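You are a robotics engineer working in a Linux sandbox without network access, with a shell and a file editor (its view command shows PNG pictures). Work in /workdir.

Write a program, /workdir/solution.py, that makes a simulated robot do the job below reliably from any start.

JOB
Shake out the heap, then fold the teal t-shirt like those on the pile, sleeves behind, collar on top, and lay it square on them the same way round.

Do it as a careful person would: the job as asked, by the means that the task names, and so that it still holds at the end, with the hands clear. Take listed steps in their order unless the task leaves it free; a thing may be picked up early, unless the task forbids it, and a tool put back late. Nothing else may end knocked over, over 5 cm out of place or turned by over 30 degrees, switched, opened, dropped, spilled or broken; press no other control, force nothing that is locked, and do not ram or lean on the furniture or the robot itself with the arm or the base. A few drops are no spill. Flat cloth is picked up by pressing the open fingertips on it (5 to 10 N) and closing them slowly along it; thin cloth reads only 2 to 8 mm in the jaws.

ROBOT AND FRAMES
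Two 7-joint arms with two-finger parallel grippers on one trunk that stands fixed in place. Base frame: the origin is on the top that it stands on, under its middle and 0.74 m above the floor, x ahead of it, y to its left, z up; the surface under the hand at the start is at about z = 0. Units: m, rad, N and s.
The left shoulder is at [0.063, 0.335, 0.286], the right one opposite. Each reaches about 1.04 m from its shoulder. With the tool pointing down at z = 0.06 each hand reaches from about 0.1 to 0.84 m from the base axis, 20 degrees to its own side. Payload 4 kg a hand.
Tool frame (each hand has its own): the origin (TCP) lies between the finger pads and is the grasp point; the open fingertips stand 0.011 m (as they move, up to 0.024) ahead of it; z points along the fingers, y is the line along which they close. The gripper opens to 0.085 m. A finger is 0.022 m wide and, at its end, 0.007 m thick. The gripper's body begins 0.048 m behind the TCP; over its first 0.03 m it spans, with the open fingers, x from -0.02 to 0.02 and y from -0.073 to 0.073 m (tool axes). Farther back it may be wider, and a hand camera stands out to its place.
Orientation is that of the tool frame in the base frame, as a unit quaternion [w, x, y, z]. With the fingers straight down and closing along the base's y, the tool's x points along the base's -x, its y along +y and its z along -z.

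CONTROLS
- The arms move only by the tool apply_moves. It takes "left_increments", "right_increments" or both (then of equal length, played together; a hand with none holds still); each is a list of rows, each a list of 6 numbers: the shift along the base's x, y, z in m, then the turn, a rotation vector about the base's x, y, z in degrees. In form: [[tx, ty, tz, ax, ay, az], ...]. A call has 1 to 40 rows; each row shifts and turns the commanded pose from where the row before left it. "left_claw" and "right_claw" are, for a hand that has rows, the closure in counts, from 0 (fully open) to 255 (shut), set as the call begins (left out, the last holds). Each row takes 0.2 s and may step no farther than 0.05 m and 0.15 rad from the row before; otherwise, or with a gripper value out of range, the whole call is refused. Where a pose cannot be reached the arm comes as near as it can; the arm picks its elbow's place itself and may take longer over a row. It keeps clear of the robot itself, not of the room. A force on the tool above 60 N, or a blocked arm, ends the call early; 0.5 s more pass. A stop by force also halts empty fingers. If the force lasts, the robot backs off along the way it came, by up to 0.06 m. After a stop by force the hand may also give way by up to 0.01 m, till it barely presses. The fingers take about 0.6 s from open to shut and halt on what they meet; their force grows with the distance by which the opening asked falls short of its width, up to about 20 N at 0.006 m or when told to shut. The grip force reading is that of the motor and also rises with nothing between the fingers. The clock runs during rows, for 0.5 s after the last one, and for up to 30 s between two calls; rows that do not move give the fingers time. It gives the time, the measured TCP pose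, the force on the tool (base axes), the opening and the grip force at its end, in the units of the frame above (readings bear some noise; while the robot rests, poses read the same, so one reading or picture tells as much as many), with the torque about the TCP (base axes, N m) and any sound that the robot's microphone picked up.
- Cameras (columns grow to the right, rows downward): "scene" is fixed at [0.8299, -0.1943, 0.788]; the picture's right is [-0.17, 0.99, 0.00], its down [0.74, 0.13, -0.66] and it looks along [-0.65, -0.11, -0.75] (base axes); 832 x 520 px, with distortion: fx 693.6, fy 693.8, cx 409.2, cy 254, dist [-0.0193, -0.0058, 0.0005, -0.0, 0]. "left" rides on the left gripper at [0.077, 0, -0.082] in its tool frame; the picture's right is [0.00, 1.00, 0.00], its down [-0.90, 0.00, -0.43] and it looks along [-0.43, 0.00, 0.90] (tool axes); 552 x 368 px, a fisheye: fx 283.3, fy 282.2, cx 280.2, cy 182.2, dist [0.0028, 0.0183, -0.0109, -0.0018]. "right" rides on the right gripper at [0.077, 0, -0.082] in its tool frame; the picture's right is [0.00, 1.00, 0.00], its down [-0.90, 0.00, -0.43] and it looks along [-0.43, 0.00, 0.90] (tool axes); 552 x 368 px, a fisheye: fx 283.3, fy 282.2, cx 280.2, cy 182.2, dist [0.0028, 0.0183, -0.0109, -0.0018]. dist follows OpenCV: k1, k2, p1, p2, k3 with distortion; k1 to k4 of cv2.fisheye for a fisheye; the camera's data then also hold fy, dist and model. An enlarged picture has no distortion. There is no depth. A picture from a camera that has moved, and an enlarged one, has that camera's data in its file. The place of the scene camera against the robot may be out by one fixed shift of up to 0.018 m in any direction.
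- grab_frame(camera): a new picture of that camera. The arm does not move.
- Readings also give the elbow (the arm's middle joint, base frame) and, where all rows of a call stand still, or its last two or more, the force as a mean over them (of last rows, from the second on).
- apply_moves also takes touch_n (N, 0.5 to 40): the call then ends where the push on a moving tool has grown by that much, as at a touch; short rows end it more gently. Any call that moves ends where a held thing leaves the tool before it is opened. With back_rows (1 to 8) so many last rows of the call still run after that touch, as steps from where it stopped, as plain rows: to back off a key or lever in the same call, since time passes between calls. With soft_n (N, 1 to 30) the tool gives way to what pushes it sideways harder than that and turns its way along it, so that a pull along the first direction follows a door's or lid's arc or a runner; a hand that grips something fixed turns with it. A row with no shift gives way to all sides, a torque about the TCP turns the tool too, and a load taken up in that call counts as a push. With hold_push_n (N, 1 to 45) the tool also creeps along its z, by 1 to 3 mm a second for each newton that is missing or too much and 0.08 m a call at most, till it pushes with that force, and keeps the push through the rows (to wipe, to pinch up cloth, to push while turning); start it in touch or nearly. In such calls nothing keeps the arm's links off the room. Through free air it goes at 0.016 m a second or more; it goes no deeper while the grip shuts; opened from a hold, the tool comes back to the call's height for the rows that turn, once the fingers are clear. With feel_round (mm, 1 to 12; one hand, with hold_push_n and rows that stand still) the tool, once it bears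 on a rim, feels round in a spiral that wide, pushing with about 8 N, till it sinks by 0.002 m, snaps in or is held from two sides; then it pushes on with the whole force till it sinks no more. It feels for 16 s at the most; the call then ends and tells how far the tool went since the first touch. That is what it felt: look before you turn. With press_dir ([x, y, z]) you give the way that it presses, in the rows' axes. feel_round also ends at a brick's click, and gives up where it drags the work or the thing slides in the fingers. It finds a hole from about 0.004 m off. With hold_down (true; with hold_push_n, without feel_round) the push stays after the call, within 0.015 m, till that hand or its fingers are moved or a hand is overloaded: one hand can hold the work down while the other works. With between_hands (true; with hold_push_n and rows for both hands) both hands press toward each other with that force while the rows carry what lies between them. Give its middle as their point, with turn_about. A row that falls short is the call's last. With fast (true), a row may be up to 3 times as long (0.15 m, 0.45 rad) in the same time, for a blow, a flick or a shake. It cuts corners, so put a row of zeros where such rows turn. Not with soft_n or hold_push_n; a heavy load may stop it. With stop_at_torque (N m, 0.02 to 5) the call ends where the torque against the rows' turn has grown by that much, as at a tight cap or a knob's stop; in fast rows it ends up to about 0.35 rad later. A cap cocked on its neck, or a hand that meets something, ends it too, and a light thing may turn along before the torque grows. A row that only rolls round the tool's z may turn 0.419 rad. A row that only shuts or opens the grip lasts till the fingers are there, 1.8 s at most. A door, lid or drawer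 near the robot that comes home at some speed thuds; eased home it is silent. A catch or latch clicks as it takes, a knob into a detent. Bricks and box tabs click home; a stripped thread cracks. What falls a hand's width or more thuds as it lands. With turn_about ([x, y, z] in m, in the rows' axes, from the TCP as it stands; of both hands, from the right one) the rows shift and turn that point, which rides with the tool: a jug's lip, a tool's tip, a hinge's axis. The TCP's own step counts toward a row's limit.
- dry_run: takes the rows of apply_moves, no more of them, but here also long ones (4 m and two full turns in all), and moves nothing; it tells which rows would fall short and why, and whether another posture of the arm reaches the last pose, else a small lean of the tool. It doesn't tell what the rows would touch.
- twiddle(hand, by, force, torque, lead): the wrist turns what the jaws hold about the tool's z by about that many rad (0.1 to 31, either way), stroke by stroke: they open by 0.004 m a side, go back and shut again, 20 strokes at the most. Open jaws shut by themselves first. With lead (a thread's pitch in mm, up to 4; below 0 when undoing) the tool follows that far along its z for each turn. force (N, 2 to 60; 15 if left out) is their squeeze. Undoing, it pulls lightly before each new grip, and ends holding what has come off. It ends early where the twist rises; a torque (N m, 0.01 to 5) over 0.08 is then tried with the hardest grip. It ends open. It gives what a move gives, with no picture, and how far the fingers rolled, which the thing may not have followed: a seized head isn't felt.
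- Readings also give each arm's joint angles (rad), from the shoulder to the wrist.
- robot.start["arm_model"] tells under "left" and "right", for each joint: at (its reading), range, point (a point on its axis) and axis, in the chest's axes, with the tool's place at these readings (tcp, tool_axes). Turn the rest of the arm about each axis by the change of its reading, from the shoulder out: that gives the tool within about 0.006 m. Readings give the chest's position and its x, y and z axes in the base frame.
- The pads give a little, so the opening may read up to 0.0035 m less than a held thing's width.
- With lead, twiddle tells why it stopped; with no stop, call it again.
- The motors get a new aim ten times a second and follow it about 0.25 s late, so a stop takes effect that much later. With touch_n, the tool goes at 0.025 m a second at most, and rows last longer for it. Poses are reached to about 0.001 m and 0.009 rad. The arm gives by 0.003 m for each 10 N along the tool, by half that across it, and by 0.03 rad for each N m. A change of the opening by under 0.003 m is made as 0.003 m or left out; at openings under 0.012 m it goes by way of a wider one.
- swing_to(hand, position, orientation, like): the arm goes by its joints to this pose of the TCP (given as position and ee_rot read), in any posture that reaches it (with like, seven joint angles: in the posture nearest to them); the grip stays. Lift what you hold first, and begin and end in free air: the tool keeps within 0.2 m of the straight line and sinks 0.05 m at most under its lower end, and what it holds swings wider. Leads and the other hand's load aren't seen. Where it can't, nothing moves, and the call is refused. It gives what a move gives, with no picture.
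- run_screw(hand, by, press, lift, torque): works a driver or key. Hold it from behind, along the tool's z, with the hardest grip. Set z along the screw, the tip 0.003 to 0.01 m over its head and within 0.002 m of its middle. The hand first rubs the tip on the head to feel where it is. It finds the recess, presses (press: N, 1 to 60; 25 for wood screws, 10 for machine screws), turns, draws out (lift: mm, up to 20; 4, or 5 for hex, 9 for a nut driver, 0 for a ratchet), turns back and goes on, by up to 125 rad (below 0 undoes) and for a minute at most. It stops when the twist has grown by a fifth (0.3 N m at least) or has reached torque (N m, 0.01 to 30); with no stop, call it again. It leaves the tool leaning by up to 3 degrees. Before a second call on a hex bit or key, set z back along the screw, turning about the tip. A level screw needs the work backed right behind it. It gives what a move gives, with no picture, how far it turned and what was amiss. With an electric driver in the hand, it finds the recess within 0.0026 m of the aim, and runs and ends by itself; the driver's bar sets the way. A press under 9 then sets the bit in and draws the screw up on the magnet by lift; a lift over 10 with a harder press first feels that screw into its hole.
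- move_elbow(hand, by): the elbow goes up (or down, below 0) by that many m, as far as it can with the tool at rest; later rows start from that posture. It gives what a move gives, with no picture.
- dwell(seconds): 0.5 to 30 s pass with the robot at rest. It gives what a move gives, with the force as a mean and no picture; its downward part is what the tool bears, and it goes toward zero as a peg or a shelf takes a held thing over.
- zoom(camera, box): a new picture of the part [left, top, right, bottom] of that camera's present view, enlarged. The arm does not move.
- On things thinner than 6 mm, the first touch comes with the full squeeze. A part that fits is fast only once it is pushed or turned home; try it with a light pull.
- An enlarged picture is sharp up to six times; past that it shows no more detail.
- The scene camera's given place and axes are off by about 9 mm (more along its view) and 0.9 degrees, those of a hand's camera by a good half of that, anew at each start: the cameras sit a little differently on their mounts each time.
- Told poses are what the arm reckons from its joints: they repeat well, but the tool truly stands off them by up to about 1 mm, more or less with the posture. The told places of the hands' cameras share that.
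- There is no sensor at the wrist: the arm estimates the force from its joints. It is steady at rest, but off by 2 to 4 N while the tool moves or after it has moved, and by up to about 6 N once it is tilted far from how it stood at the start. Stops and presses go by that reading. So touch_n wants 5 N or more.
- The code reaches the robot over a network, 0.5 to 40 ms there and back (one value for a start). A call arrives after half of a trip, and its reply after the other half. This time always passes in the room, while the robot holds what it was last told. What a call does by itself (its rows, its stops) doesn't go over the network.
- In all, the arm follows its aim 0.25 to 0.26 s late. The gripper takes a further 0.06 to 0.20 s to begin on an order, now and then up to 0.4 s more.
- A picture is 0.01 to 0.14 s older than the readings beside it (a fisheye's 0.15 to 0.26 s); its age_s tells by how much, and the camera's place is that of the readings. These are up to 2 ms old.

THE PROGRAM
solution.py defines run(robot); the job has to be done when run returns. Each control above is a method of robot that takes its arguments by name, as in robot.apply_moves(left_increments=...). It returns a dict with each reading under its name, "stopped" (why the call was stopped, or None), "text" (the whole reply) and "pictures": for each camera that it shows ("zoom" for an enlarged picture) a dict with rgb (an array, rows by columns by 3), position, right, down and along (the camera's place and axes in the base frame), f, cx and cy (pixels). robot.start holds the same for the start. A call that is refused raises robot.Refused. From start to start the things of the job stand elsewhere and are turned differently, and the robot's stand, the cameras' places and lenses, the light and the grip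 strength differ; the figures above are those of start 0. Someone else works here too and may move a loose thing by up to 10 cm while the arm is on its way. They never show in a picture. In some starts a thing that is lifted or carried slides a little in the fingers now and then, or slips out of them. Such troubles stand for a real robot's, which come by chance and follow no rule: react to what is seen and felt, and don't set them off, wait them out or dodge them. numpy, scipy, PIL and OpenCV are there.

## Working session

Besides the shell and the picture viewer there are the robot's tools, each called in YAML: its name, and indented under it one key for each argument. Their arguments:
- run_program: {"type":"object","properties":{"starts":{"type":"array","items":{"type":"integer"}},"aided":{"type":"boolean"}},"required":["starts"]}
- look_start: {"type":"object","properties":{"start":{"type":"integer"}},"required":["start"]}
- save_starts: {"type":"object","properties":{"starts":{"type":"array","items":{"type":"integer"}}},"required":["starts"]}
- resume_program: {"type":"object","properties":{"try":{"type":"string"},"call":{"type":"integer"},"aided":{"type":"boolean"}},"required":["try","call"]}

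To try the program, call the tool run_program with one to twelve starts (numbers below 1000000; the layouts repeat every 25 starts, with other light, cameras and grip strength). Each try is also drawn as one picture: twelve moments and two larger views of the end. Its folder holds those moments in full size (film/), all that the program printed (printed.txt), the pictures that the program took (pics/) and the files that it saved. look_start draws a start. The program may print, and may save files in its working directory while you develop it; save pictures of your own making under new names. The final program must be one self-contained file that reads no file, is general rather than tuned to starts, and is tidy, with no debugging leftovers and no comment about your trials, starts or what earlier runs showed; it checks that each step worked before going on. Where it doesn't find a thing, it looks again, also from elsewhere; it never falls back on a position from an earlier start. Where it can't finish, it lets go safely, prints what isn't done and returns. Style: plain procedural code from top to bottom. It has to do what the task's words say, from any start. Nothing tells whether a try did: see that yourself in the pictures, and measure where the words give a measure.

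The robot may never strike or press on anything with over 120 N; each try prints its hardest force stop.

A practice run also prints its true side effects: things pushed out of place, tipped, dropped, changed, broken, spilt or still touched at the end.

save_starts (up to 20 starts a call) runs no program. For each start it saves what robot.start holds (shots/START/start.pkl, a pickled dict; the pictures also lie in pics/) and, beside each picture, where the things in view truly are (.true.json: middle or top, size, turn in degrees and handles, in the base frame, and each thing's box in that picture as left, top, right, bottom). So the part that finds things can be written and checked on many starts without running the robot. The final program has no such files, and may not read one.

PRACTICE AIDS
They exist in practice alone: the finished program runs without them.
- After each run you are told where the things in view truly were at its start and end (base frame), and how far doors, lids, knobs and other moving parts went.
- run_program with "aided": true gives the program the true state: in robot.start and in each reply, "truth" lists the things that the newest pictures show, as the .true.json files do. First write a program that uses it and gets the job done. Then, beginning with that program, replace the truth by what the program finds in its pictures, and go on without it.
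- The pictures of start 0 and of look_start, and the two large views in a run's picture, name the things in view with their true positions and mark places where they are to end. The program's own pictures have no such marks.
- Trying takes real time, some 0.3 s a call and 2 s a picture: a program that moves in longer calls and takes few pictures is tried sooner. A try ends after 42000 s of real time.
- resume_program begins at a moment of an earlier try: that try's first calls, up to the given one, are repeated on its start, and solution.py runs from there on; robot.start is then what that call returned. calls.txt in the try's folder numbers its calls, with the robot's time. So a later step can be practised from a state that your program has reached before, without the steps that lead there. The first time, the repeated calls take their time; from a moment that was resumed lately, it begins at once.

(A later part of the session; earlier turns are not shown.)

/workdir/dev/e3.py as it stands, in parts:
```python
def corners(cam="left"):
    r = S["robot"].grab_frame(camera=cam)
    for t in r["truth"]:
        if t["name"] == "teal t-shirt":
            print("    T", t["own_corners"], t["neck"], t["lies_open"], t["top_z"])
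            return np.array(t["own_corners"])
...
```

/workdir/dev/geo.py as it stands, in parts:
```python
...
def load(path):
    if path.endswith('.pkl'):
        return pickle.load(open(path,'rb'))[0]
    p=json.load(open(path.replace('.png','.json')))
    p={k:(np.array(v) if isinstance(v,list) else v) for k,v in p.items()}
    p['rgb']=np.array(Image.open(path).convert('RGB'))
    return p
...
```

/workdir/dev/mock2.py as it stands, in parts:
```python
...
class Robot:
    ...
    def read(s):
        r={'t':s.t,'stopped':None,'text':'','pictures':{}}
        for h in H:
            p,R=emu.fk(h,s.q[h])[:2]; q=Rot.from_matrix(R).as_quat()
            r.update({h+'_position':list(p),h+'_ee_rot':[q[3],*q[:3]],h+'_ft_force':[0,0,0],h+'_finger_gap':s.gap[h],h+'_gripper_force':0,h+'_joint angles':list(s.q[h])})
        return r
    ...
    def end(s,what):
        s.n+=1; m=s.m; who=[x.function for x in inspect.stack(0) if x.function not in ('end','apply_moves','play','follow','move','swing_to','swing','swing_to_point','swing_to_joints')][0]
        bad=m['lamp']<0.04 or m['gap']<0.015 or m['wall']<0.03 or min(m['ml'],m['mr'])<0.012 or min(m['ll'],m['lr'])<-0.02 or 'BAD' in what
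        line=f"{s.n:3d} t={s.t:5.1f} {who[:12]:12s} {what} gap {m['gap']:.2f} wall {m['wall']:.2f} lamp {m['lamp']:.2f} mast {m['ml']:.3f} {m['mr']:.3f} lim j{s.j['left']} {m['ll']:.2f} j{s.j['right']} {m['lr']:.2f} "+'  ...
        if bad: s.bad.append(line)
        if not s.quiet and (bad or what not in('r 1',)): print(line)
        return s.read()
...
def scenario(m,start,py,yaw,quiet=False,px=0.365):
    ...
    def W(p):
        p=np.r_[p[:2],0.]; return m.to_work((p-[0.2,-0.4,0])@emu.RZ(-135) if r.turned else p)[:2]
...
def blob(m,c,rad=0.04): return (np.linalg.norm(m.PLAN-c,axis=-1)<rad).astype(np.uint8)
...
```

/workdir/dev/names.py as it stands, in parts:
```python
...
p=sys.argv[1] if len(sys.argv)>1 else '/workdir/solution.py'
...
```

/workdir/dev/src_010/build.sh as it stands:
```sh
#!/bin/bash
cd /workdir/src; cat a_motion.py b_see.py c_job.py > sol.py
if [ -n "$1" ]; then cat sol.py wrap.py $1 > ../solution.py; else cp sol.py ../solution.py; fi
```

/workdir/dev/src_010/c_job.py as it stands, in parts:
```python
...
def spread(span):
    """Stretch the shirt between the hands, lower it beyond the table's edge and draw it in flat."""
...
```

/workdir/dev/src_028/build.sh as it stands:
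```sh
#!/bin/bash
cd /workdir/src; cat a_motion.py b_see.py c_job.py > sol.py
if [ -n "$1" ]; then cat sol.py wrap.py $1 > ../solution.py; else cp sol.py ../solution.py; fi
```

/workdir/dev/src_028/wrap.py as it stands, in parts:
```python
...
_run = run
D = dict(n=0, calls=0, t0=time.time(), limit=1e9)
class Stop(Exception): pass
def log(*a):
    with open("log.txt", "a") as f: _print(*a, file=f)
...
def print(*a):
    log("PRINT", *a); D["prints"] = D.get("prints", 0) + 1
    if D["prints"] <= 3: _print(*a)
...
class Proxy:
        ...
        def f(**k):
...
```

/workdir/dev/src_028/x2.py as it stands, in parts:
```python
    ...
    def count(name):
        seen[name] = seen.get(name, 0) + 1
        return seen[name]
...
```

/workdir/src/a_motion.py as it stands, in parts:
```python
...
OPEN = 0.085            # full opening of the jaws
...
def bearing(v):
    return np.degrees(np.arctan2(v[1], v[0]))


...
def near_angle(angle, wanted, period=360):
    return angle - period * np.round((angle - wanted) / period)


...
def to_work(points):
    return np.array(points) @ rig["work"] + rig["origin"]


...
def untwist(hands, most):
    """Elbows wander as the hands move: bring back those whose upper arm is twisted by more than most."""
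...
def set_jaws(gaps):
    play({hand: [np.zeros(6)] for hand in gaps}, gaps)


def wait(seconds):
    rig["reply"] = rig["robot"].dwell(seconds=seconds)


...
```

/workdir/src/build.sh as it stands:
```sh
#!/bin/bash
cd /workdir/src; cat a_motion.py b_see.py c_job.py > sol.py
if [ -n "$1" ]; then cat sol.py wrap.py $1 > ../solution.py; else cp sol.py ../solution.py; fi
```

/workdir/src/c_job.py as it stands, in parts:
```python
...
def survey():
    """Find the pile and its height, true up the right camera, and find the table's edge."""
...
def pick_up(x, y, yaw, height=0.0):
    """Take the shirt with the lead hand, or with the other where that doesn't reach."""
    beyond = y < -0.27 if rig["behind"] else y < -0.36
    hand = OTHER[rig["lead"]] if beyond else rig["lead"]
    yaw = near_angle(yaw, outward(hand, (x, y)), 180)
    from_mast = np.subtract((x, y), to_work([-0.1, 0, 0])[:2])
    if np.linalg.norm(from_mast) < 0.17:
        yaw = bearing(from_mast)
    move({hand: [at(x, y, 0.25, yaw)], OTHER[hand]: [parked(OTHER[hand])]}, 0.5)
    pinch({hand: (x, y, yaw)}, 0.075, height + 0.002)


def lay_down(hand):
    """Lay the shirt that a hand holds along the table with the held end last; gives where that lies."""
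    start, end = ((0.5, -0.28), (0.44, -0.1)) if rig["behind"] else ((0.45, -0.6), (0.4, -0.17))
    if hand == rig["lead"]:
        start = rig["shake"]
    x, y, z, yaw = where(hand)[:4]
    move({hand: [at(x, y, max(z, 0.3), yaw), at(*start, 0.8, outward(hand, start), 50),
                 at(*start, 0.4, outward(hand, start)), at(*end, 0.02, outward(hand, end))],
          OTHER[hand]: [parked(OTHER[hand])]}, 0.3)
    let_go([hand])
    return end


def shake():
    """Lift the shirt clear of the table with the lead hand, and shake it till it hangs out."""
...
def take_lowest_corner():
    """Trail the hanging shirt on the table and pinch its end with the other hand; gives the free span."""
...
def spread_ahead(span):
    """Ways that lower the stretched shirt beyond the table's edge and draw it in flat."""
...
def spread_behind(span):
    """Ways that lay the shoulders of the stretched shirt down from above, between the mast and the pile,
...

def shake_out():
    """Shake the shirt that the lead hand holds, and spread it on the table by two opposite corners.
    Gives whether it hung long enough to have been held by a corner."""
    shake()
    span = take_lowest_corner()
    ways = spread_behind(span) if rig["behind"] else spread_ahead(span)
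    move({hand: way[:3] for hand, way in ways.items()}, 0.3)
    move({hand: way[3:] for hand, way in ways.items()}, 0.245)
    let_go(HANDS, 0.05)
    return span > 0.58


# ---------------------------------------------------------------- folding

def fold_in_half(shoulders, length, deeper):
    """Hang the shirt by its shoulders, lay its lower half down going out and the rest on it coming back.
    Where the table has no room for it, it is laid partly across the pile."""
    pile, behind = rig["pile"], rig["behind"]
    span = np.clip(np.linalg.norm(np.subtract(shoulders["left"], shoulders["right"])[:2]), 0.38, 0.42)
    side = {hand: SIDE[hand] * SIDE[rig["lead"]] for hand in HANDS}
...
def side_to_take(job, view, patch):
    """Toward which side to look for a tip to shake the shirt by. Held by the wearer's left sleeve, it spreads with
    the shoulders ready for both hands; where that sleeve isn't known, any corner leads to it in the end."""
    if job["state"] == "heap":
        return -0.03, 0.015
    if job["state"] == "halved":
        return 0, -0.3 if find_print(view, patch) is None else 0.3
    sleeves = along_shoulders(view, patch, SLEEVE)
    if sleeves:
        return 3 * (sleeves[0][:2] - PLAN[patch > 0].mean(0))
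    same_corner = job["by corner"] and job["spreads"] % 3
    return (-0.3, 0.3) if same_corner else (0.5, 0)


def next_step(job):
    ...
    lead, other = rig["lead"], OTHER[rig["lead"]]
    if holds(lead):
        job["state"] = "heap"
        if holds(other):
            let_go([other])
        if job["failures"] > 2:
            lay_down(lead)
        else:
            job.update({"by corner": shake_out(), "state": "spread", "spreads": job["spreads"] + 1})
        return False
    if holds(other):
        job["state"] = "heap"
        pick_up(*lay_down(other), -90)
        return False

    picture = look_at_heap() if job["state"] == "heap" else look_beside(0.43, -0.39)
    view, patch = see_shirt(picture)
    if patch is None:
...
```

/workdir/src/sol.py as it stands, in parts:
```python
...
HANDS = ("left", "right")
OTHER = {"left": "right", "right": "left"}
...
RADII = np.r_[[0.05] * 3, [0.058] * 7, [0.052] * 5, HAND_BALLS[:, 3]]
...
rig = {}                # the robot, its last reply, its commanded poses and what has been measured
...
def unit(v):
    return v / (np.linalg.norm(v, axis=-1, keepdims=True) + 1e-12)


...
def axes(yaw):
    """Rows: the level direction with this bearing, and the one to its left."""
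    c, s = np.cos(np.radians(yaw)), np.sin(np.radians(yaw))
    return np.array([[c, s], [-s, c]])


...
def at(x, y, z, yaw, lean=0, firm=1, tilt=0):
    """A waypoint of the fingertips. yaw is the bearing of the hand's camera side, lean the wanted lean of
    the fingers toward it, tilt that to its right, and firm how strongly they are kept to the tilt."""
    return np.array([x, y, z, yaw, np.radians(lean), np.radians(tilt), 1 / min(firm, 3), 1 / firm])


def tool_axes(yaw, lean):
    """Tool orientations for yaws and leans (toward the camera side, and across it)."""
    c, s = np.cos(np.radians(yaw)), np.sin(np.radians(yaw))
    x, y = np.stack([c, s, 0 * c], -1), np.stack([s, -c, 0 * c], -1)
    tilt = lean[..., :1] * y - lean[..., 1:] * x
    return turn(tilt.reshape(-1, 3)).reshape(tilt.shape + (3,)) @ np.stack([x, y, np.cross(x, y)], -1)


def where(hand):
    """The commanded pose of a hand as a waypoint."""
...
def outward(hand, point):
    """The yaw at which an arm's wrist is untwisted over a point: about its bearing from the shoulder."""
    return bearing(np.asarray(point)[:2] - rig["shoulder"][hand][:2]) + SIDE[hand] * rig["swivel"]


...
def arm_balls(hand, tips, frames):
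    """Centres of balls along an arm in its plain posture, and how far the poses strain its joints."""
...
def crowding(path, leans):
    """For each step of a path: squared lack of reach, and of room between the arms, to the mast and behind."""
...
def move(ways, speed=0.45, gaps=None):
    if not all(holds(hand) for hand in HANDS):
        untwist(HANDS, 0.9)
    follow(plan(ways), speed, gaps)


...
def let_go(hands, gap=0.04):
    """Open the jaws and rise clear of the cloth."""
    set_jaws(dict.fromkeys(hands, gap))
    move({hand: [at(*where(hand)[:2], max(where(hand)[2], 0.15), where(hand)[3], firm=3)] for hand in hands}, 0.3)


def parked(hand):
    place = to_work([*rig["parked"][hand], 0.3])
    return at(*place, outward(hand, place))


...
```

View /workdir/pics/m.png

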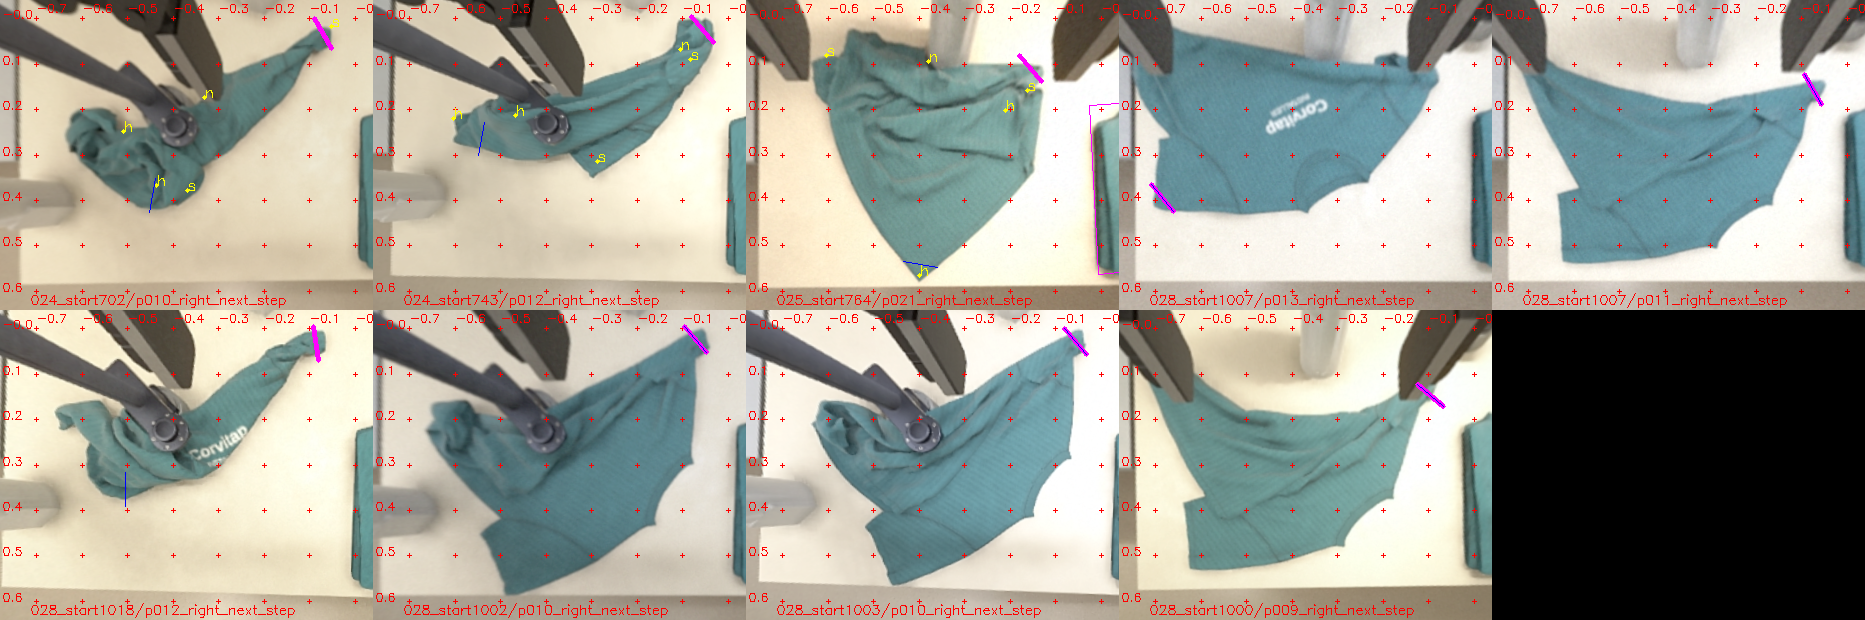

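```bash
cd /workdir/src; python3 - <<'E'
def sub(s,a,b):
    assert s.count(a)==1,(s.count(a),a); return s.replace(a,b)
s=open('c_job.py').read()
s=sub(s,"((0.5, -0.28), (0.44, -0.1))","((0.5, -0.35), (0.44, -0.1))")
s=sub(s,"at(*start, 0.4, outward(hand, start))","at(*start, max(0.95 * (end[1] - start[1]), 0.25), outward(hand, start))")
a=s.index("def shake_out"); b=s.index("# ---------------------------------------------------------------- folding")
s=s[:a]+'''def shake_out():
    """Shake the shirt that the lead hand holds, and spread it on the table by two opposite corners. Where it hangs
    too short to be held by a corner, it is left in the other hand instead. Gives whether it was spread."""
    shake()
    span = take_lowest_corner()
    if span < 0.56:
        lead, other = rig["lead"], OTHER[rig["lead"]]
        a, b = where(lead), where(other)
        move({lead: [at(*a[:2], 0.1, a[3])], other: [at(*(a[:2] + 0.3 * unit(b[:2] - a[:2])), 0.15, b[3])]}, 0.25)
        let_go([lead])
        return False
    ways = spread_behind(span) if rig["behind"] else spread_ahead(span)
    move({hand: way[:3] for hand, way in ways.items()}, 0.3)
    move({hand: way[3:] for hand, way in ways.items()}, 0.245)
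    let_go(HANDS, 0.05)
    return True


'''+s[b:]
s=sub(s,"""    same_corner = job["by corner"] and job["spreads"] % 3
    return (-0.3, 0.3) if same_corner else (0.5, 0)""","""    return (-0.3, 0.3) if job["spreads"] % 3 else (0.5, 0)      # the corner that was held, or the one that hung lowest""")
s=sub(s,"""        else:
            job.update({"by corner": shake_out(), "state": "spread", "spreads": job["spreads"] + 1})""","""        elif shake_out():
            job.update(state="spread", spreads=job["spreads"] + 1)""")
open('c_job.py','w').write(s)
E
./build.sh; cd ../dev; python3 names.py; cat > m9.py <<'E'
from mock2 import *
m=load('/workdir/src/sol.py'); start,py,yaw=int(sys.argv[1]),float(sys.argv[2]),float(sys.argv[3]); r=scenario(m,start,py,yaw,True)
hang,ang=float(sys.argv[4]),float(sys.argv[5])
try:
    m.survey(); m.pick_up(*r.W([0.04,-0.08] if r.turned else [0.15,-0.09]),130); lead=m.rig['lead']; other=m.OTHER[lead]
    m.teal_patches=lambda *a:[blob(m,m.where(lead)[:2]+m.axes(ang)[0]*(hang-m.where(lead)[2]-0.04))]
    print(m.shake_out()); m.pick_up(*m.lay_down(other),-90); m.shake(); m.lay_down(lead)
except RuntimeError as e: print('FAIL',e,[f'{f.name}:{f.lineno}' for f in traceback.extract_tb(e.__traceback__)][1:-2])
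print(sys.argv[1:],'t',round(r.t)); print(*[b[:170] for b in r.bad],sep='\n')
E
(for a in "0.42 -80" "0.55 -110"; do python3 m9.py 0 0.1 2 $a; done) & (for a in "0.42 -30" "0.55 0" "0.6 -60"; do python3 m9.py 2 0.155 0 $a; done) ; wait
```

```text
unused: []
FAIL the arms have no room for a move ['pick_up:750', 'pinch:363']
['2', '0.155', '0', '0.42', '-30'] t 57

False
['0', '0.1', '2', '0.42', '-80'] t 98

FAIL the arms have no room for a move ['pick_up:750', 'pinch:363']
['2', '0.155', '0', '0.55', '0'] t 57

FAIL the arms have no room for a move ['pick_up:750', 'pinch:363']
['2', '0.155', '0', '0.6', '-60'] t 57

False
['0', '0.1', '2', '0.55', '-110'] t 102
```

```bash
cd /workdir/dev; cat > m10.py <<'E'
from mock2 import *
import copy
m=load('/workdir/src/sol.py'); start,py=int(sys.argv[1]),float(sys.argv[2]); r=scenario(m,start,py,0,True); m.survey(); print(m.rig['shoulder'])
keep=copy.deepcopy((r.q,r.cmd,m.rig['aim'],m.rig['reply']))
for x,y in eval(sys.argv[3]):
    row=[]
    for yaw in (0,45,90,135):
        r.q,r.cmd,m.rig['aim'],m.rig['reply']=copy.deepcopy(keep); r.bad=[]
        try: m.pick_up(x,y,yaw); row.append('ok' if not r.bad else 'BAD '+r.bad[-1][24:100])
        except RuntimeError as e: row.append('FAIL')
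    print(x,y,row,flush=True)
E
python3 m10.py 2 0.155 "[(0.04,-0.08),(0.02,-0.1),(0.07,-0.1),(0.05,-0.05)]" & python3 m10.py 0 0.1 "[(0.15,-0.08),(0.12,-0.12),(0.11,-0.17),(0.08,-0.7)]"; wait
```

```text
{'left': array([0.06, 0.33, 0.29]), 'right': array([ 0.06, -0.33,  0.29])}
0.15 -0.08 ['ok', 'ok', 'ok', 'ok']
0.12 -0.12 ['ok', 'ok', 'ok', 'ok']
{'left': array([ 0.39, -0.68,  0.29]), 'right': array([-0.08, -0.21,  0.29])}
0.04 -0.08 ['ok', 'ok', 'ok', 'ok']
0.11 -0.17 ['ok', 'ok', 'ok', 'ok']
0.08 -0.7 ['ok', 'ok', 'ok', 'ok']
0.02 -0.1 ['ok', 'ok', 'BAD  r 2 gap 0.55 wall -0.04 lamp 0.69 mast 0.242 0.241 lim j6 0.66 j4 0.09 [0.6', 'ok']
0.07 -0.1 ['ok', 'ok', 'ok', 'ok']
0.05 -0.05 ['ok', 'ok', 'ok', 'FAIL']
```

```bash
cd /workdir/dev; cat > m11.py <<'E'
from mock2 import *
m=load('/workdir/src/sol.py'); r=scenario(m,2,0.155,0,True); m.survey()
for x,y in ((0.04,-0.08),(0.025,-0.08),(0.05,-0.05)):
  for yaw in (-70,-50,-30,90,110,130):
    for z in (0.012,):
        pt=m.at(x,y,z,yaw); p,strain=m.arm_balls('right',pt[:3],m.tool_axes(pt[3],pt[4:6]))
        own=np.linalg.norm(p[15:,None]-p[None,:7],axis=-1)-m.RADII[15:,None]-m.RADII[:7]
        rear=m.rig['shoulder']['right'][0]-m.rig['rear']
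        print(x,y,yaw,z,'strain %.3f own %.3f rear %.3f'%(np.sqrt(strain),own.min(),(m.RADII+rear-p[:,0]).max()),'all %.3f'%np.sqrt(m.crowding(np.array([[m.parked('left'),pt]]),np.zeros((1,2,2)))[0]))
_c=m.crowding
def c(path,leans):
    v=_c(path,leans)
    if leans.ndim==3: print(np.sqrt(v).round(3),path[:,1,:4].round(2).tolist(),np.degrees(leans[:,1]).round().tolist())
    return v
m.crowding=c
m.pick_up(0.04,-0.08,130)
E
python3 m11.py 2>&1 | cut -c1-400 | tail -32
```

```text
0.025 -0.08 -50 0.012 strain 0.091 own 0.031 rear -0.042 all 0.091
0.025 -0.08 -30 0.012 strain 0.091 own 0.031 rear -0.042 all 0.091
0.025 -0.08 90 0.012 strain 0.091 own 0.031 rear -0.042 all 0.091
0.025 -0.08 110 0.012 strain 0.091 own 0.031 rear -0.042 all 0.091
0.025 -0.08 130 0.012 strain 0.091 own 0.031 rear -0.042 all 0.091
0.05 -0.05 -70 0.012 strain 0.054 own 0.068 rear -0.042 all 0.054
0.05 -0.05 -50 0.012 strain 0.054 own 0.068 rear -0.042 all 0.054
0.05 -0.05 -30 0.012 strain 0.054 own 0.068 rear -0.042 all 0.054
0.05 -0.05 90 0.012 strain 0.054 own 0.068 rear -0.042 all 0.054
0.05 -0.05 110 0.012 strain 0.054 own 0.068 rear -0.042 all 0.054
0.05 -0.05 130 0.012 strain 0.054 own 0.068 rear -0.042 all 0.054
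[0. 0. 0. 0.] [[0.26, -0.09, 0.41, -12.5], [0.19, -0.09, 0.36, -25.0], [0.12, -0.08, 0.3, -37.5], [0.04, -0.08, 0.25, -50.0]] [[9.0, 3.0], [2.0, 6.0], [-7.0, 12.0], [-14.0, 18.0]]
[0.] [[0.04, -0.08, 0.13, -50.0]] [[-8.0, 9.0]]
[0.01 0.04] [[0.04, -0.08, 0.06, -50.0], [0.04, -0.08, 0.01, -50.0]] [[6.0, 10.0], [13.0, 5.0]]
Traceback (most recent call last):
  File "/workdir/dev/m11.py", line 16, in <module>
    m.pick_up(0.04,-0.08,130)
    ~~~~~~~~~^^^^^^^^^^^^^^^^
  File "/workdir/src/sol.py", line 750, in pick_up
    pinch({hand: (x, y, yaw)}, 0.075, height + 0.002)
    ~~~~~^^^^^^^^^^^^^^^^^^^^^^^^^^^^^^^^^^^^^^^^^^^^
  File "/workdir/src/sol.py", line 363, in pinch
    move({hand: [at(x, y, height + 0.06, yaw, firm=30), at(x, y, height + 0.012, yaw, firm=300)]
    ~~~~^^^^^^^^^^^^^^^^^^^^^^^^^^^^^^^^^^^^^^^^^^^^^^^^^^^^^^^^^^^^^^^^^^^^^^^^^^^^^^^^^^^^^^^^
  File "/workdir/src/sol.py", line 336, in move
    follow(plan(ways), speed, gaps)
           ~~~~^^^^^^
  File "/workdir/src/sol.py", line 228, in plan
    raise RuntimeError("the arms have no room for a move")
RuntimeError: the arms have no room for a move
```

```bash
cd /workdir/src; python3 - <<'E'
def sub(s,a,b):
    assert s.count(a)==1,(s.count(a),a); return s.replace(a,b)
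s=open('c_job.py').read()
s=sub(s,"""    yaw = near_angle(yaw, outward(hand, (x, y)), 180)
    from_mast = np.subtract((x, y), to_work([-0.1, 0, 0])[:2])
    if np.linalg.norm(from_mast) < 0.17:
        yaw = bearing(from_mast)
""","""    from_mast, from_foot = (np.subtract((x, y), p[:2]) for p in (to_work([-0.1, 0, 0]), rig["shoulder"][hand]))
    if np.linalg.norm(from_mast) < 0.17:
        yaw = bearing(from_mast)
    elif np.linalg.norm(from_foot) < 0.26:
        yaw = bearing(from_foot) + np.clip(near_angle(yaw - bearing(from_foot), 0, 180), -30, 30)
    else:
        yaw = near_angle(yaw, outward(hand, (x, y)), 180)
""")
open('c_job.py','w').write(s)
E
./build.sh; cd ../dev; python3 names.py;  python3 m10.py 2 0.155 "[(0.04,-0.08),(0.03,-0.08),(0.05,-0.05),(0.36,-0.5)]" & (for a in "0.42 -30" "0.55 0" "0.6 -60"; do python3 m9.py 2 0.155 0 $a; done) ; wait
```

```text
unused: []
{'left': array([ 0.39, -0.68,  0.29]), 'right': array([-0.08, -0.21,  0.29])}
0.04 -0.08 ['ok', 'ok', 'ok', 'ok']
0.03 -0.08 ['ok', 'ok', 'ok', 'ok']
False
['2', '0.155', '0', '0.42', '-30'] t 153
 52 t=115.1 lay_down     r32 gap 0.19 wall 0.12 lamp 0.46 mast 0.029 0.205 lim j3 -0.20 j6 0.49 [0.44 -0.1  0.04] 1 [-0.6 -0.9 -2.8 1.4 -0.3 0.9 -0.3] [0.2 0.19 0.32] 0 [
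0.05 -0.05 ['ok', 'ok', 'ok', 'ok']
0.36 -0.5 ['ok', 'ok', 'ok', 'ok']
False
['2', '0.155', '0', '0.55', '0'] t 153
 52 t=114.9 lay_down     r32 gap 0.17 wall 0.12 lamp 0.45 mast 0.022 0.205 lim j3 -0.17 j6 0.49 [0.44 -0.1  0.04] 1 [-0.5 -0.9 -2.8 1.4 -0.4 0.9 -0.2] [0.2 0.19 0.32] 0 [
False
['2', '0.155', '0', '0.6', '-60'] t 150
 52 t=112.4 lay_down     r32 gap 0.20 wall 0.12 lamp 0.47 mast 0.027 0.205 lim j3 -0.09 j6 0.48 [0.44 -0.1  0.04] 1 [-0.5 -0.9 -2.7 1.4 -0.4 0.9 -0.2] [0.2 0.19 0.32] 0 [
```

```bash
cd /workdir/src; python3 - <<'E'
def sub(s,a,b):
    assert s.count(a)==1,(s.count(a),a); return s.replace(a,b)
s=open('c_job.py').read()
a=s.index("    move({hand: [at(x, y, max(z, 0.3), yaw), at(*start, 0.8"); b=s.index("    let_go([hand])\n    return end")
s=s[:a]+'''    stretch = max(0.95 * (end[1] - start[1]), 0.25)
    move({hand: [at(x, y, max(z, 0.3), yaw), at(*start, 0.8, outward(hand, start), 50),
                 at(*start, stretch, outward(hand, start))], OTHER[hand]: [parked(OTHER[hand])]}, 0.3)
    untwist([hand], 0.35)
    move({hand: [at(*end, 0.02, outward(hand, end))]}, 0.3)
'''+s[b:]
open('c_job.py','w').write(s)
E
./build.sh; cd ../dev; python3 names.py;  python3 m9.py 0 0.1 2 0.5 -90 & (for a in "0.42 -30" "0.55 0"; do python3 m9.py 2 0.155 0 $a; done) ; wait
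cat > ../src/x8.py <<'E'
def experiment(robot):
    global move, find_shoulders, find_half_fold, find_overhang, lies_square, shake, fold_onto_pile, along_shoulders
    D["limit"] = 560
    kinds = {1100: "heap0", 1101: "heap1", 1104: "heap2", 1105: "slipL", 1107: "slipR", 1108: "half", 1109: "final", 1110: "drop",
             1102: "rope", 1103: "heap0", 1106: "half", 1118: "final"}
    kind = kinds[D["start"]]; log("KIND", kind); S = {"hit": False, "n": {}}
    _move, _sh, _hf, _oh, _sq, _shake, _fp, _as = move, find_shoulders, find_half_fold, find_overhang, lies_square, shake, fold_onto_pile, along_shoulders
    def hit(k):
        if kind.startswith(k) and not S["hit"]:
            S["hit"] = True; log("INJECT", kind); return True
    def shake():
        _shake()
        if hit("heap"):
            n = int(kind[-1]); hand = rig["lead"]; x, y = rig["shake"]
            if rig["behind"]: x, y = 0.4, -0.16
            _move({hand: [at(x, y - 0.05 * n, [0.45, 0.25, 0.6][n], outward(hand, (x, y)) + [0, 60, -60][n], 20)]}, 0.4)
            set_jaws({hand: OPEN}); wait(0.5)
            raise RuntimeError("injected drop")
    def move(*a, **k):
        _move(*a, **k)
        who = inspect.stack(0)[1].function; n = S["n"][who] = S["n"].get(who, 0) + 1
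        if who == "fold_in_half" and n == 1 and hit("slipL"): set_jaws({"left": 0.04}); raise RuntimeError("injected slip")
        if who == "fold_onto_pile" and n == 1 and hit("slipR"): set_jaws({"right": 0.04}); raise RuntimeError("injected slip")
        if who == "fold_onto_pile" and n == 2 and hit("drop"): set_jaws(dict.fromkeys(HANDS, 0.04)); raise RuntimeError("injected slip")
    def along_shoulders(*a):
        if kind == "rope" and S["n"].get("shake_out", 0) <= 4:
            S["hit"] = True; log("INJECT rope", _as(*a) is not None); return None
        return _as(*a)
    def find_half_fold(*a): return None if hit("half") else _hf(*a)
    def find_overhang(*a): return None if hit("half") else _oh(*a)
    def lies_square(): return _sq() and not hit("final")
    def fold_onto_pile(half):
        if S["hit"]: log("RECOVERED"); raise Stop()
        _fp(half)
    _run(robot)
E
cd ../src; ./build.sh x8.py; python3 ../dev/names.py
```

```text
unused: []
False
['0', '0.1', '2', '0.5', '-90'] t 102

False
['2', '0.155', '0', '0.42', '-30'] t 155
 52 t=113.9 lay_down     r26 gap 0.19 wall 0.12 lamp 0.46 mast 0.029 0.205 lim j3 -0.19 j6 0.49 [0.5 -0.35 0.27] 10 [-0.1 -0. -2.8 2.  0.1 1. -0.6] [0.2 0.19 0.32] 0 [0.6
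False
['2', '0.155', '0', '0.55', '0'] t 155
 52 t=113.7 lay_down     r26 gap 0.17 wall 0.12 lamp 0.45 mast 0.022 0.205 lim j3 -0.16 j6 0.49 [0.5 -0.35 0.27] 10 [-0.1 -0. -2.8 2.  0.1 1. -0.6] [0.2 0.19 0.32] 0 [0.6
unused: ['snap']
```

```bash
cd /workdir/src; sed -i 's/at(\*start, 0.8, outward(hand, start), 50)/at(start[0] + 0.05, start[1], 0.8, outward(hand, start), 50)/' c_job.py; ./build.sh; cd ../dev; python3 m9.py 0 0.1 2 0.5 -90 & (for a in "0.42 -30" "0.55 0"; do python3 m9.py 2 0.155 0 $a; done) ; wait; cd ../src; ./build.sh x8.py; python3 ../dev/names.py
```

```text
False
['0', '0.1', '2', '0.5', '-90'] t 102

False
['2', '0.155', '0', '0.42', '-30'] t 155
 52 t=113.9 lay_down     r26 gap 0.19 wall 0.12 lamp 0.47 mast 0.036 0.205 lim j3 -0.26 j6 0.49 [0.5 -0.35 0.27] 10 [-0.1 -0. -2.8 2.  0.1 1. -0.6] [0.2 0.19 0.32] 0 [0.6
False
['2', '0.155', '0', '0.55', '0'] t 155
 52 t=113.7 lay_down     r26 gap 0.17 wall 0.12 lamp 0.46 mast 0.028 0.205 lim j3 -0.21 j6 0.49 [0.5 -0.35 0.27] 10 [-0.1 -0. -2.7 2.  0.1 1. -0.6] [0.2 0.19 0.32] 0 [0.6
unused: ['snap']
```

run_program:
  starts: [1100,1101,1104,1105,1107,1108,1109,1110,1102,1103,1106,1118]
  aided: true

```text
start 1100: the program ran to its end; ended at 529 s after 274 calls; force stops 0; side effects: none; picture: runs/029_start1100/film.png
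truly, at the start (base frame, m): teal t-shirt middle [0.36, -0.294, 0.041], its own corners (two of the hem, then the upper outer ends) [[0.347, -0.199, 0.009], [0.382, -0.302, 0.001], [0.253, -0.208, 0.008], [0.424, -0.218, 0.001]], the middle of its top edge [0.325, -0.4, 0.004], 12% lying open; folded teal t-shirt middle [0.367, 0.128, 0.029], turned 93.0 degrees; folded teal t-shirt middle [0.352, 0.12, 0.009], turned 90.0 degrees
truly, at the end (base frame, m): teal t-shirt middle [0.358, -0.397, 0.009], its own corners (two of the hem, then the upper outer ends) [[0.188, -0.628, 0.002], [0.207, -0.19, 0.002], [0.352, -0.129, 0.001], [0.347, -0.621, 0.006]], the middle of its top edge [0.173, -0.392, 0.003], 49% lying open; folded teal t-shirt middle [0.367, 0.128, 0.029], turned 93.0 degrees; folded teal t-shirt middle [0.352, 0.12, 0.009], turned 90.0 degrees
A step failed: injected drop
dev time limit

start 1101: the program ran to its end; ended at 562 s after 291 calls; force stops 0; side effects: staff tee is still touched; picture: runs/029_start1101/film.png
truly, at the start (base frame, m): teal t-shirt middle [0.36, -0.294, 0.041], its own corners (two of the hem, then the upper outer ends) [[0.347, -0.199, 0.009], [0.382, -0.302, 0.001], [0.253, -0.208, 0.008], [0.424, -0.218, 0.001]], the middle of its top edge [0.325, -0.4, 0.004], 12% lying open; folded teal t-shirt middle [0.361, 0.111, 0.029], turned 91.0 degrees; folded teal t-shirt middle [0.344, 0.106, 0.009], turned 88.0 degrees
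truly, at the end (base frame, m): teal t-shirt middle [0.381, -0.083, 0.282], its own corners (two of the hem, then the upper outer ends) [[0.31, -0.177, 0.014], [0.402, -0.183, 0.01], [0.42, -0.014, 0.352], [0.355, -0.084, 0.228]], the middle of its top edge [0.37, -0.075, 0.576], 10% lying open; folded teal t-shirt middle [0.361, 0.111, 0.029], turned 91.0 degrees; folded teal t-shirt middle [0.344, 0.106, 0.009], turned 88.0 degrees
A step failed: injected drop
A step failed: stopped in row 14 (left hand): the held thing left the tool; the commanded pose is now the measured one
dev time limit

start 1104: the program ran to its end; ended at 188 s after 103 calls; force stops 0; side effects: none; picture: runs/029_start1104/film.png
truly, at the start (base frame, m): teal t-shirt middle [0.36, -0.294, 0.041], its own corners (two of the hem, then the upper outer ends) [[0.347, -0.199, 0.009], [0.382, -0.302, 0.001], [0.253, -0.208, 0.008], [0.424, -0.218, 0.001]], the middle of its top edge [0.325, -0.4, 0.004], 12% lying open; folded teal t-shirt middle [0.366, 0.117, 0.029], turned 91.0 degrees; folded teal t-shirt middle [0.349, 0.112, 0.009], turned 89.0 degrees
truly, at the end (base frame, m): teal t-shirt middle [0.362, -0.397, 0.008], its own corners (two of the hem, then the upper outer ends) [[0.202, -0.631, 0.004], [0.219, -0.202, 0.001], [0.322, -0.156, 0.001], [0.354, -0.667, 0.013]], the middle of its top edge [0.182, -0.389, 0.002], 49% lying open; folded teal t-shirt middle [0.366, 0.117, 0.029], turned 91.0 degrees; folded teal t-shirt middle [0.349, 0.112, 0.009], turned 89.0 degrees
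A step failed: injected drop
dev time limit

start 1105: the program ran to its end; ended at 388 s after 208 calls; force stops 0; side effects: none; picture: runs/029_start1105/film.png
truly, at the start (base frame, m): teal t-shirt middle [0.36, -0.294, 0.041], its own corners (two of the hem, then the upper outer ends) [[0.347, -0.199, 0.009], [0.382, -0.302, 0.001], [0.253, -0.208, 0.008], [0.424, -0.218, 0.001]], the middle of its top edge [0.325, -0.4, 0.004], 12% lying open; folded teal t-shirt middle [0.37, 0.116, 0.029], turned 91.0 degrees; folded teal t-shirt middle [0.353, 0.112, 0.009], turned 88.0 degrees
truly, at the end (base frame, m): teal t-shirt middle [0.356, -0.385, 0.007], its own corners (two of the hem, then the upper outer ends) [[0.199, -0.601, 0.002], [0.225, -0.155, 0.002], [0.366, -0.21, 0.021], [0.311, -0.654, 0.001]], the middle of its top edge [0.168, -0.393, 0.002], 51% lying open; folded teal t-shirt middle [0.37, 0.116, 0.029], turned 91.0 degrees; folded teal t-shirt middle [0.353, 0.112, 0.009], turned 88.0 degrees
A step failed: injected slip
A step failed: stopped in row 19 (right hand): the held thing left the tool; the commanded pose is now the measured one
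dev time limit

start 1107: the program ran to its end; ended at 563 s after 303 calls; force stops 0; side effects: staff tee is still touched; picture: runs/029_start1107/film.png
truly, at the start (base frame, m): teal t-shirt middle [0.36, -0.294, 0.041], its own corners (two of the hem, then the upper outer ends) [[0.347, -0.199, 0.009], [0.382, -0.302, 0.001], [0.253, -0.208, 0.008], [0.424, -0.218, 0.001]], the middle of its top edge [0.325, -0.4, 0.004], 12% lying open; folded teal t-shirt middle [0.364, 0.131, 0.029], turned 92.0 degrees; folded teal t-shirt middle [0.347, 0.126, 0.009], turned 89.0 degrees
truly, at the end (base frame, m): teal t-shirt middle [0.405, -0.118, 0.129], its own corners (two of the hem, then the upper outer ends) [[0.328, -0.112, 0.132], [0.346, -0.266, 0.012], [0.417, -0.049, 0.001], [0.4, -0.093, 0.039]], the middle of its top edge [0.431, -0.119, 0.015], 10% lying open; folded teal t-shirt middle [0.364, 0.131, 0.029], turned 92.0 degrees; folded teal t-shirt middle [0.347, 0.126, 0.009], turned 89.0 degrees
A step failed: injected slip
A step failed: stopped in row 3 (left hand): the held thing left the tool; the commanded pose is now the measured one
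A step failed: no end of the shirt trails on the table

start 1108: the program ran to its end; ended at 561 s after 299 calls; force stops 0; side effects: none; picture: runs/029_start1108/film.png
truly, at the start (base frame, m): teal t-shirt middle [0.36, -0.294, 0.041], its own corners (two of the hem, then the upper outer ends) [[0.347, -0.199, 0.009], [0.382, -0.302, 0.001], [0.253, -0.208, 0.008], [0.424, -0.218, 0.001]], the middle of its top edge [0.325, -0.4, 0.004], 12% lying open; folded teal t-shirt middle [0.366, 0.119, 0.029], turned 90.0 degrees; folded teal t-shirt middle [0.349, 0.115, 0.009], turned 88.0 degrees
truly, at the end (base frame, m): teal t-shirt middle [0.365, -0.391, 0.009], its own corners (two of the hem, then the upper outer ends) [[0.181, -0.606, 0.003], [0.227, -0.154, 0.002], [0.372, -0.099, 0.012], [0.382, -0.555, 0.019]], the middle of its top edge [0.225, -0.388, 0.01], 47% lying open; folded teal t-shirt middle [0.349, 0.115, 0.009], turned 88.0 degrees; folded teal t-shirt middle [0.366, 0.119, 0.029], turned 90.0 degrees
A step failed: stopped in row 15 (right hand): the arm was blocked (upper arm on something outside); the commanded pose is now the measured one
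dev time limit

start 1109: the program ran to its end; ended at 564 s after 317 calls; force stops 0; side effects: staff tee is still touched; picture: runs/029_start1109/film.png
truly, at the start (base frame, m): teal t-shirt middle [0.36, -0.294, 0.041], its own corners (two of the hem, then the upper outer ends) [[0.347, -0.199, 0.009], [0.382, -0.302, 0.001], [0.253, -0.208, 0.008], [0.424, -0.218, 0.001]], the middle of its top edge [0.325, -0.4, 0.004], 12% lying open; folded teal t-shirt middle [0.369, 0.116, 0.029], turned 91.0 degrees; folded teal t-shirt middle [0.352, 0.111, 0.009], turned 88.0 degrees
truly, at the end (base frame, m): teal t-shirt middle [0.684, -0.368, 0.367], its own corners (two of the hem, then the upper outer ends) [[0.7, -0.696, 0.393], [0.717, -0.648, 0.281], [0.697, -0.165, 0.26], [0.674, -0.256, 0.225]], the middle of its top edge [0.662, -0.069, 0.515], 22% lying open
dev time limit

start 1110: the program ran to its end; ended at 561 s after 295 calls; force stops 0; side effects: staff tee is still touched; picture: runs/029_start1110/film.png
truly, at the start (base frame, m): teal t-shirt middle [0.36, -0.294, 0.041], its own corners (two of the hem, then the upper outer ends) [[0.347, -0.199, 0.009], [0.382, -0.302, 0.001], [0.253, -0.208, 0.008], [0.424, -0.218, 0.001]], the middle of its top edge [0.325, -0.4, 0.004], 12% lying open; folded teal t-shirt middle [0.37, 0.115, 0.029], turned 91.0 degrees; folded teal t-shirt middle [0.353, 0.11, 0.009], turned 89.0 degrees
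truly, at the end (base frame, m): teal t-shirt middle [0.352, -0.114, 0.18], its own corners (two of the hem, then the upper outer ends) [[0.301, -0.088, 0.191], [0.388, -0.066, 0.537], [0.32, -0.176, 0.056], [0.429, -0.115, 0.001]], the middle of its top edge [0.382, -0.15, 0.01], 10% lying open; folded teal t-shirt middle [0.353, 0.11, 0.009], turned 89.0 degrees; folded teal t-shirt middle [0.37, 0.115, 0.029], turned 91.0 degrees
A step failed: injected slip
dev time limit

start 1102: the program ran to its end; ended at 561 s after 285 calls; force stops 0; side effects: staff tee is still touched; picture: runs/029_start1102/film.png
truly, at the start (base frame, m): teal t-shirt middle [-0.188, 0.038, 0.041], its own corners (two of the hem, then the upper outer ends) [[-0.246, -0.038, 0.009], [-0.198, 0.06, 0.001], [-0.173, -0.099, 0.008], [-0.287, 0.03, 0.001]], the middle of its top edge [-0.088, 0.089, 0.004], 12% lying open
truly, at the end (base frame, m): teal t-shirt middle [-0.312, -0.147, 0.312], its own corners (two of the hem, then the upper outer ends) [[-0.369, -0.043, 0.002], [-0.3, -0.206, 0.002], [-0.295, -0.178, 0.369], [-0.337, -0.228, 0.235]], the middle of its top edge [-0.307, -0.168, 0.598], 8% lying open; folded teal t-shirt middle [-0.493, -0.282, 0.009], turned -137.0 degrees; folded teal t-shirt middle [-0.508, -0.273, 0.029], turned -134.0 degrees
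A step failed: the fingers got no hold
A step failed: the fingers got no hold
A step failed: the fingers got no hold

start 1103: the program ran to its end; ended at 560 s after 294 calls; force stops 0; side effects: staff tee is still touched; picture: runs/029_start1103/film.png
truly, at the start (base frame, m): teal t-shirt middle [-0.188, 0.038, 0.041], its own corners (two of the hem, then the upper outer ends) [[-0.246, -0.038, 0.009], [-0.198, 0.06, 0.001], [-0.173, -0.099, 0.008], [-0.287, 0.03, 0.001]], the middle of its top edge [-0.088, 0.089, 0.004], 12% lying open
truly, at the end (base frame, m): teal t-shirt middle [-0.056, -0.029, 0.038], its own corners (two of the hem, then the upper outer ends) [[-0.153, -0.114, 0.001], [-0.185, -0.309, 0.005], [0.013, 0.045, 0.047], [-0.089, 0.119, 0.022]], the middle of its top edge [0.039, 0.131, 0.001], 22% lying open; folded teal t-shirt middle [-0.51, -0.296, 0.009], turned -135.0 degrees; folded teal t-shirt middle [-0.526, -0.289, 0.029], turned -132.0 degrees
A step failed: injected drop
A step failed: a hand fell short of its aim
A step failed: the fingers got no hold

start 1106: the program ran to its end; ended at 416 s after 203 calls; force stops 0; side effects: none; picture: runs/029_start1106/film.png
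truly, at the start (base frame, m): teal t-shirt middle [-0.188, 0.038, 0.041], its own corners (two of the hem, then the upper outer ends) [[-0.246, -0.038, 0.009], [-0.198, 0.06, 0.001], [-0.173, -0.099, 0.008], [-0.287, 0.03, 0.001]], the middle of its top edge [-0.088, 0.089, 0.004], 12% lying open
truly, at the end (base frame, m): teal t-shirt middle [-0.462, -0.242, 0.039], its own corners (two of the hem, then the upper outer ends) [[-0.292, -0.271, 0.022], [-0.699, -0.271, 0.019], [-0.593, -0.432, 0.005], [-0.269, -0.038, 0.001]], the middle of its top edge [-0.36, -0.27, 0.05], 43% lying open
dev time limit

start 1118: the program ran to its end; ended at 397 s after 200 calls; force stops 0; side effects: staff tee is still touched; picture: runs/029_start1118/film.png
truly, at the start (base frame, m): teal t-shirt middle [-0.188, 0.038, 0.041], its own corners (two of the hem, then the upper outer ends) [[-0.246, -0.038, 0.009], [-0.198, 0.06, 0.001], [-0.173, -0.099, 0.008], [-0.287, 0.03, 0.001]], the middle of its top edge [-0.088, 0.089, 0.004], 12% lying open
truly, at the end (base frame, m): teal t-shirt middle [-0.062, -0.096, 0.038], its own corners (two of the hem, then the upper outer ends) [[0.14, 0.158, 0.005], [-0.114, 0.057, 0.002], [-0.054, -0.306, 0.003], [0.025, 0.061, 0.001]], the middle of its top edge [-0.125, -0.215, 0.002], 19% lying open; folded teal t-shirt middle [-0.503, -0.267, 0.029], turned -133.0 degrees; folded teal t-shirt middle [-0.487, -0.275, 0.009], turned -136.0 degrees
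A step failed: the arms have no room for a move
A step failed: the arms have no room for a move
A step failed: the arms have no room for a move
```

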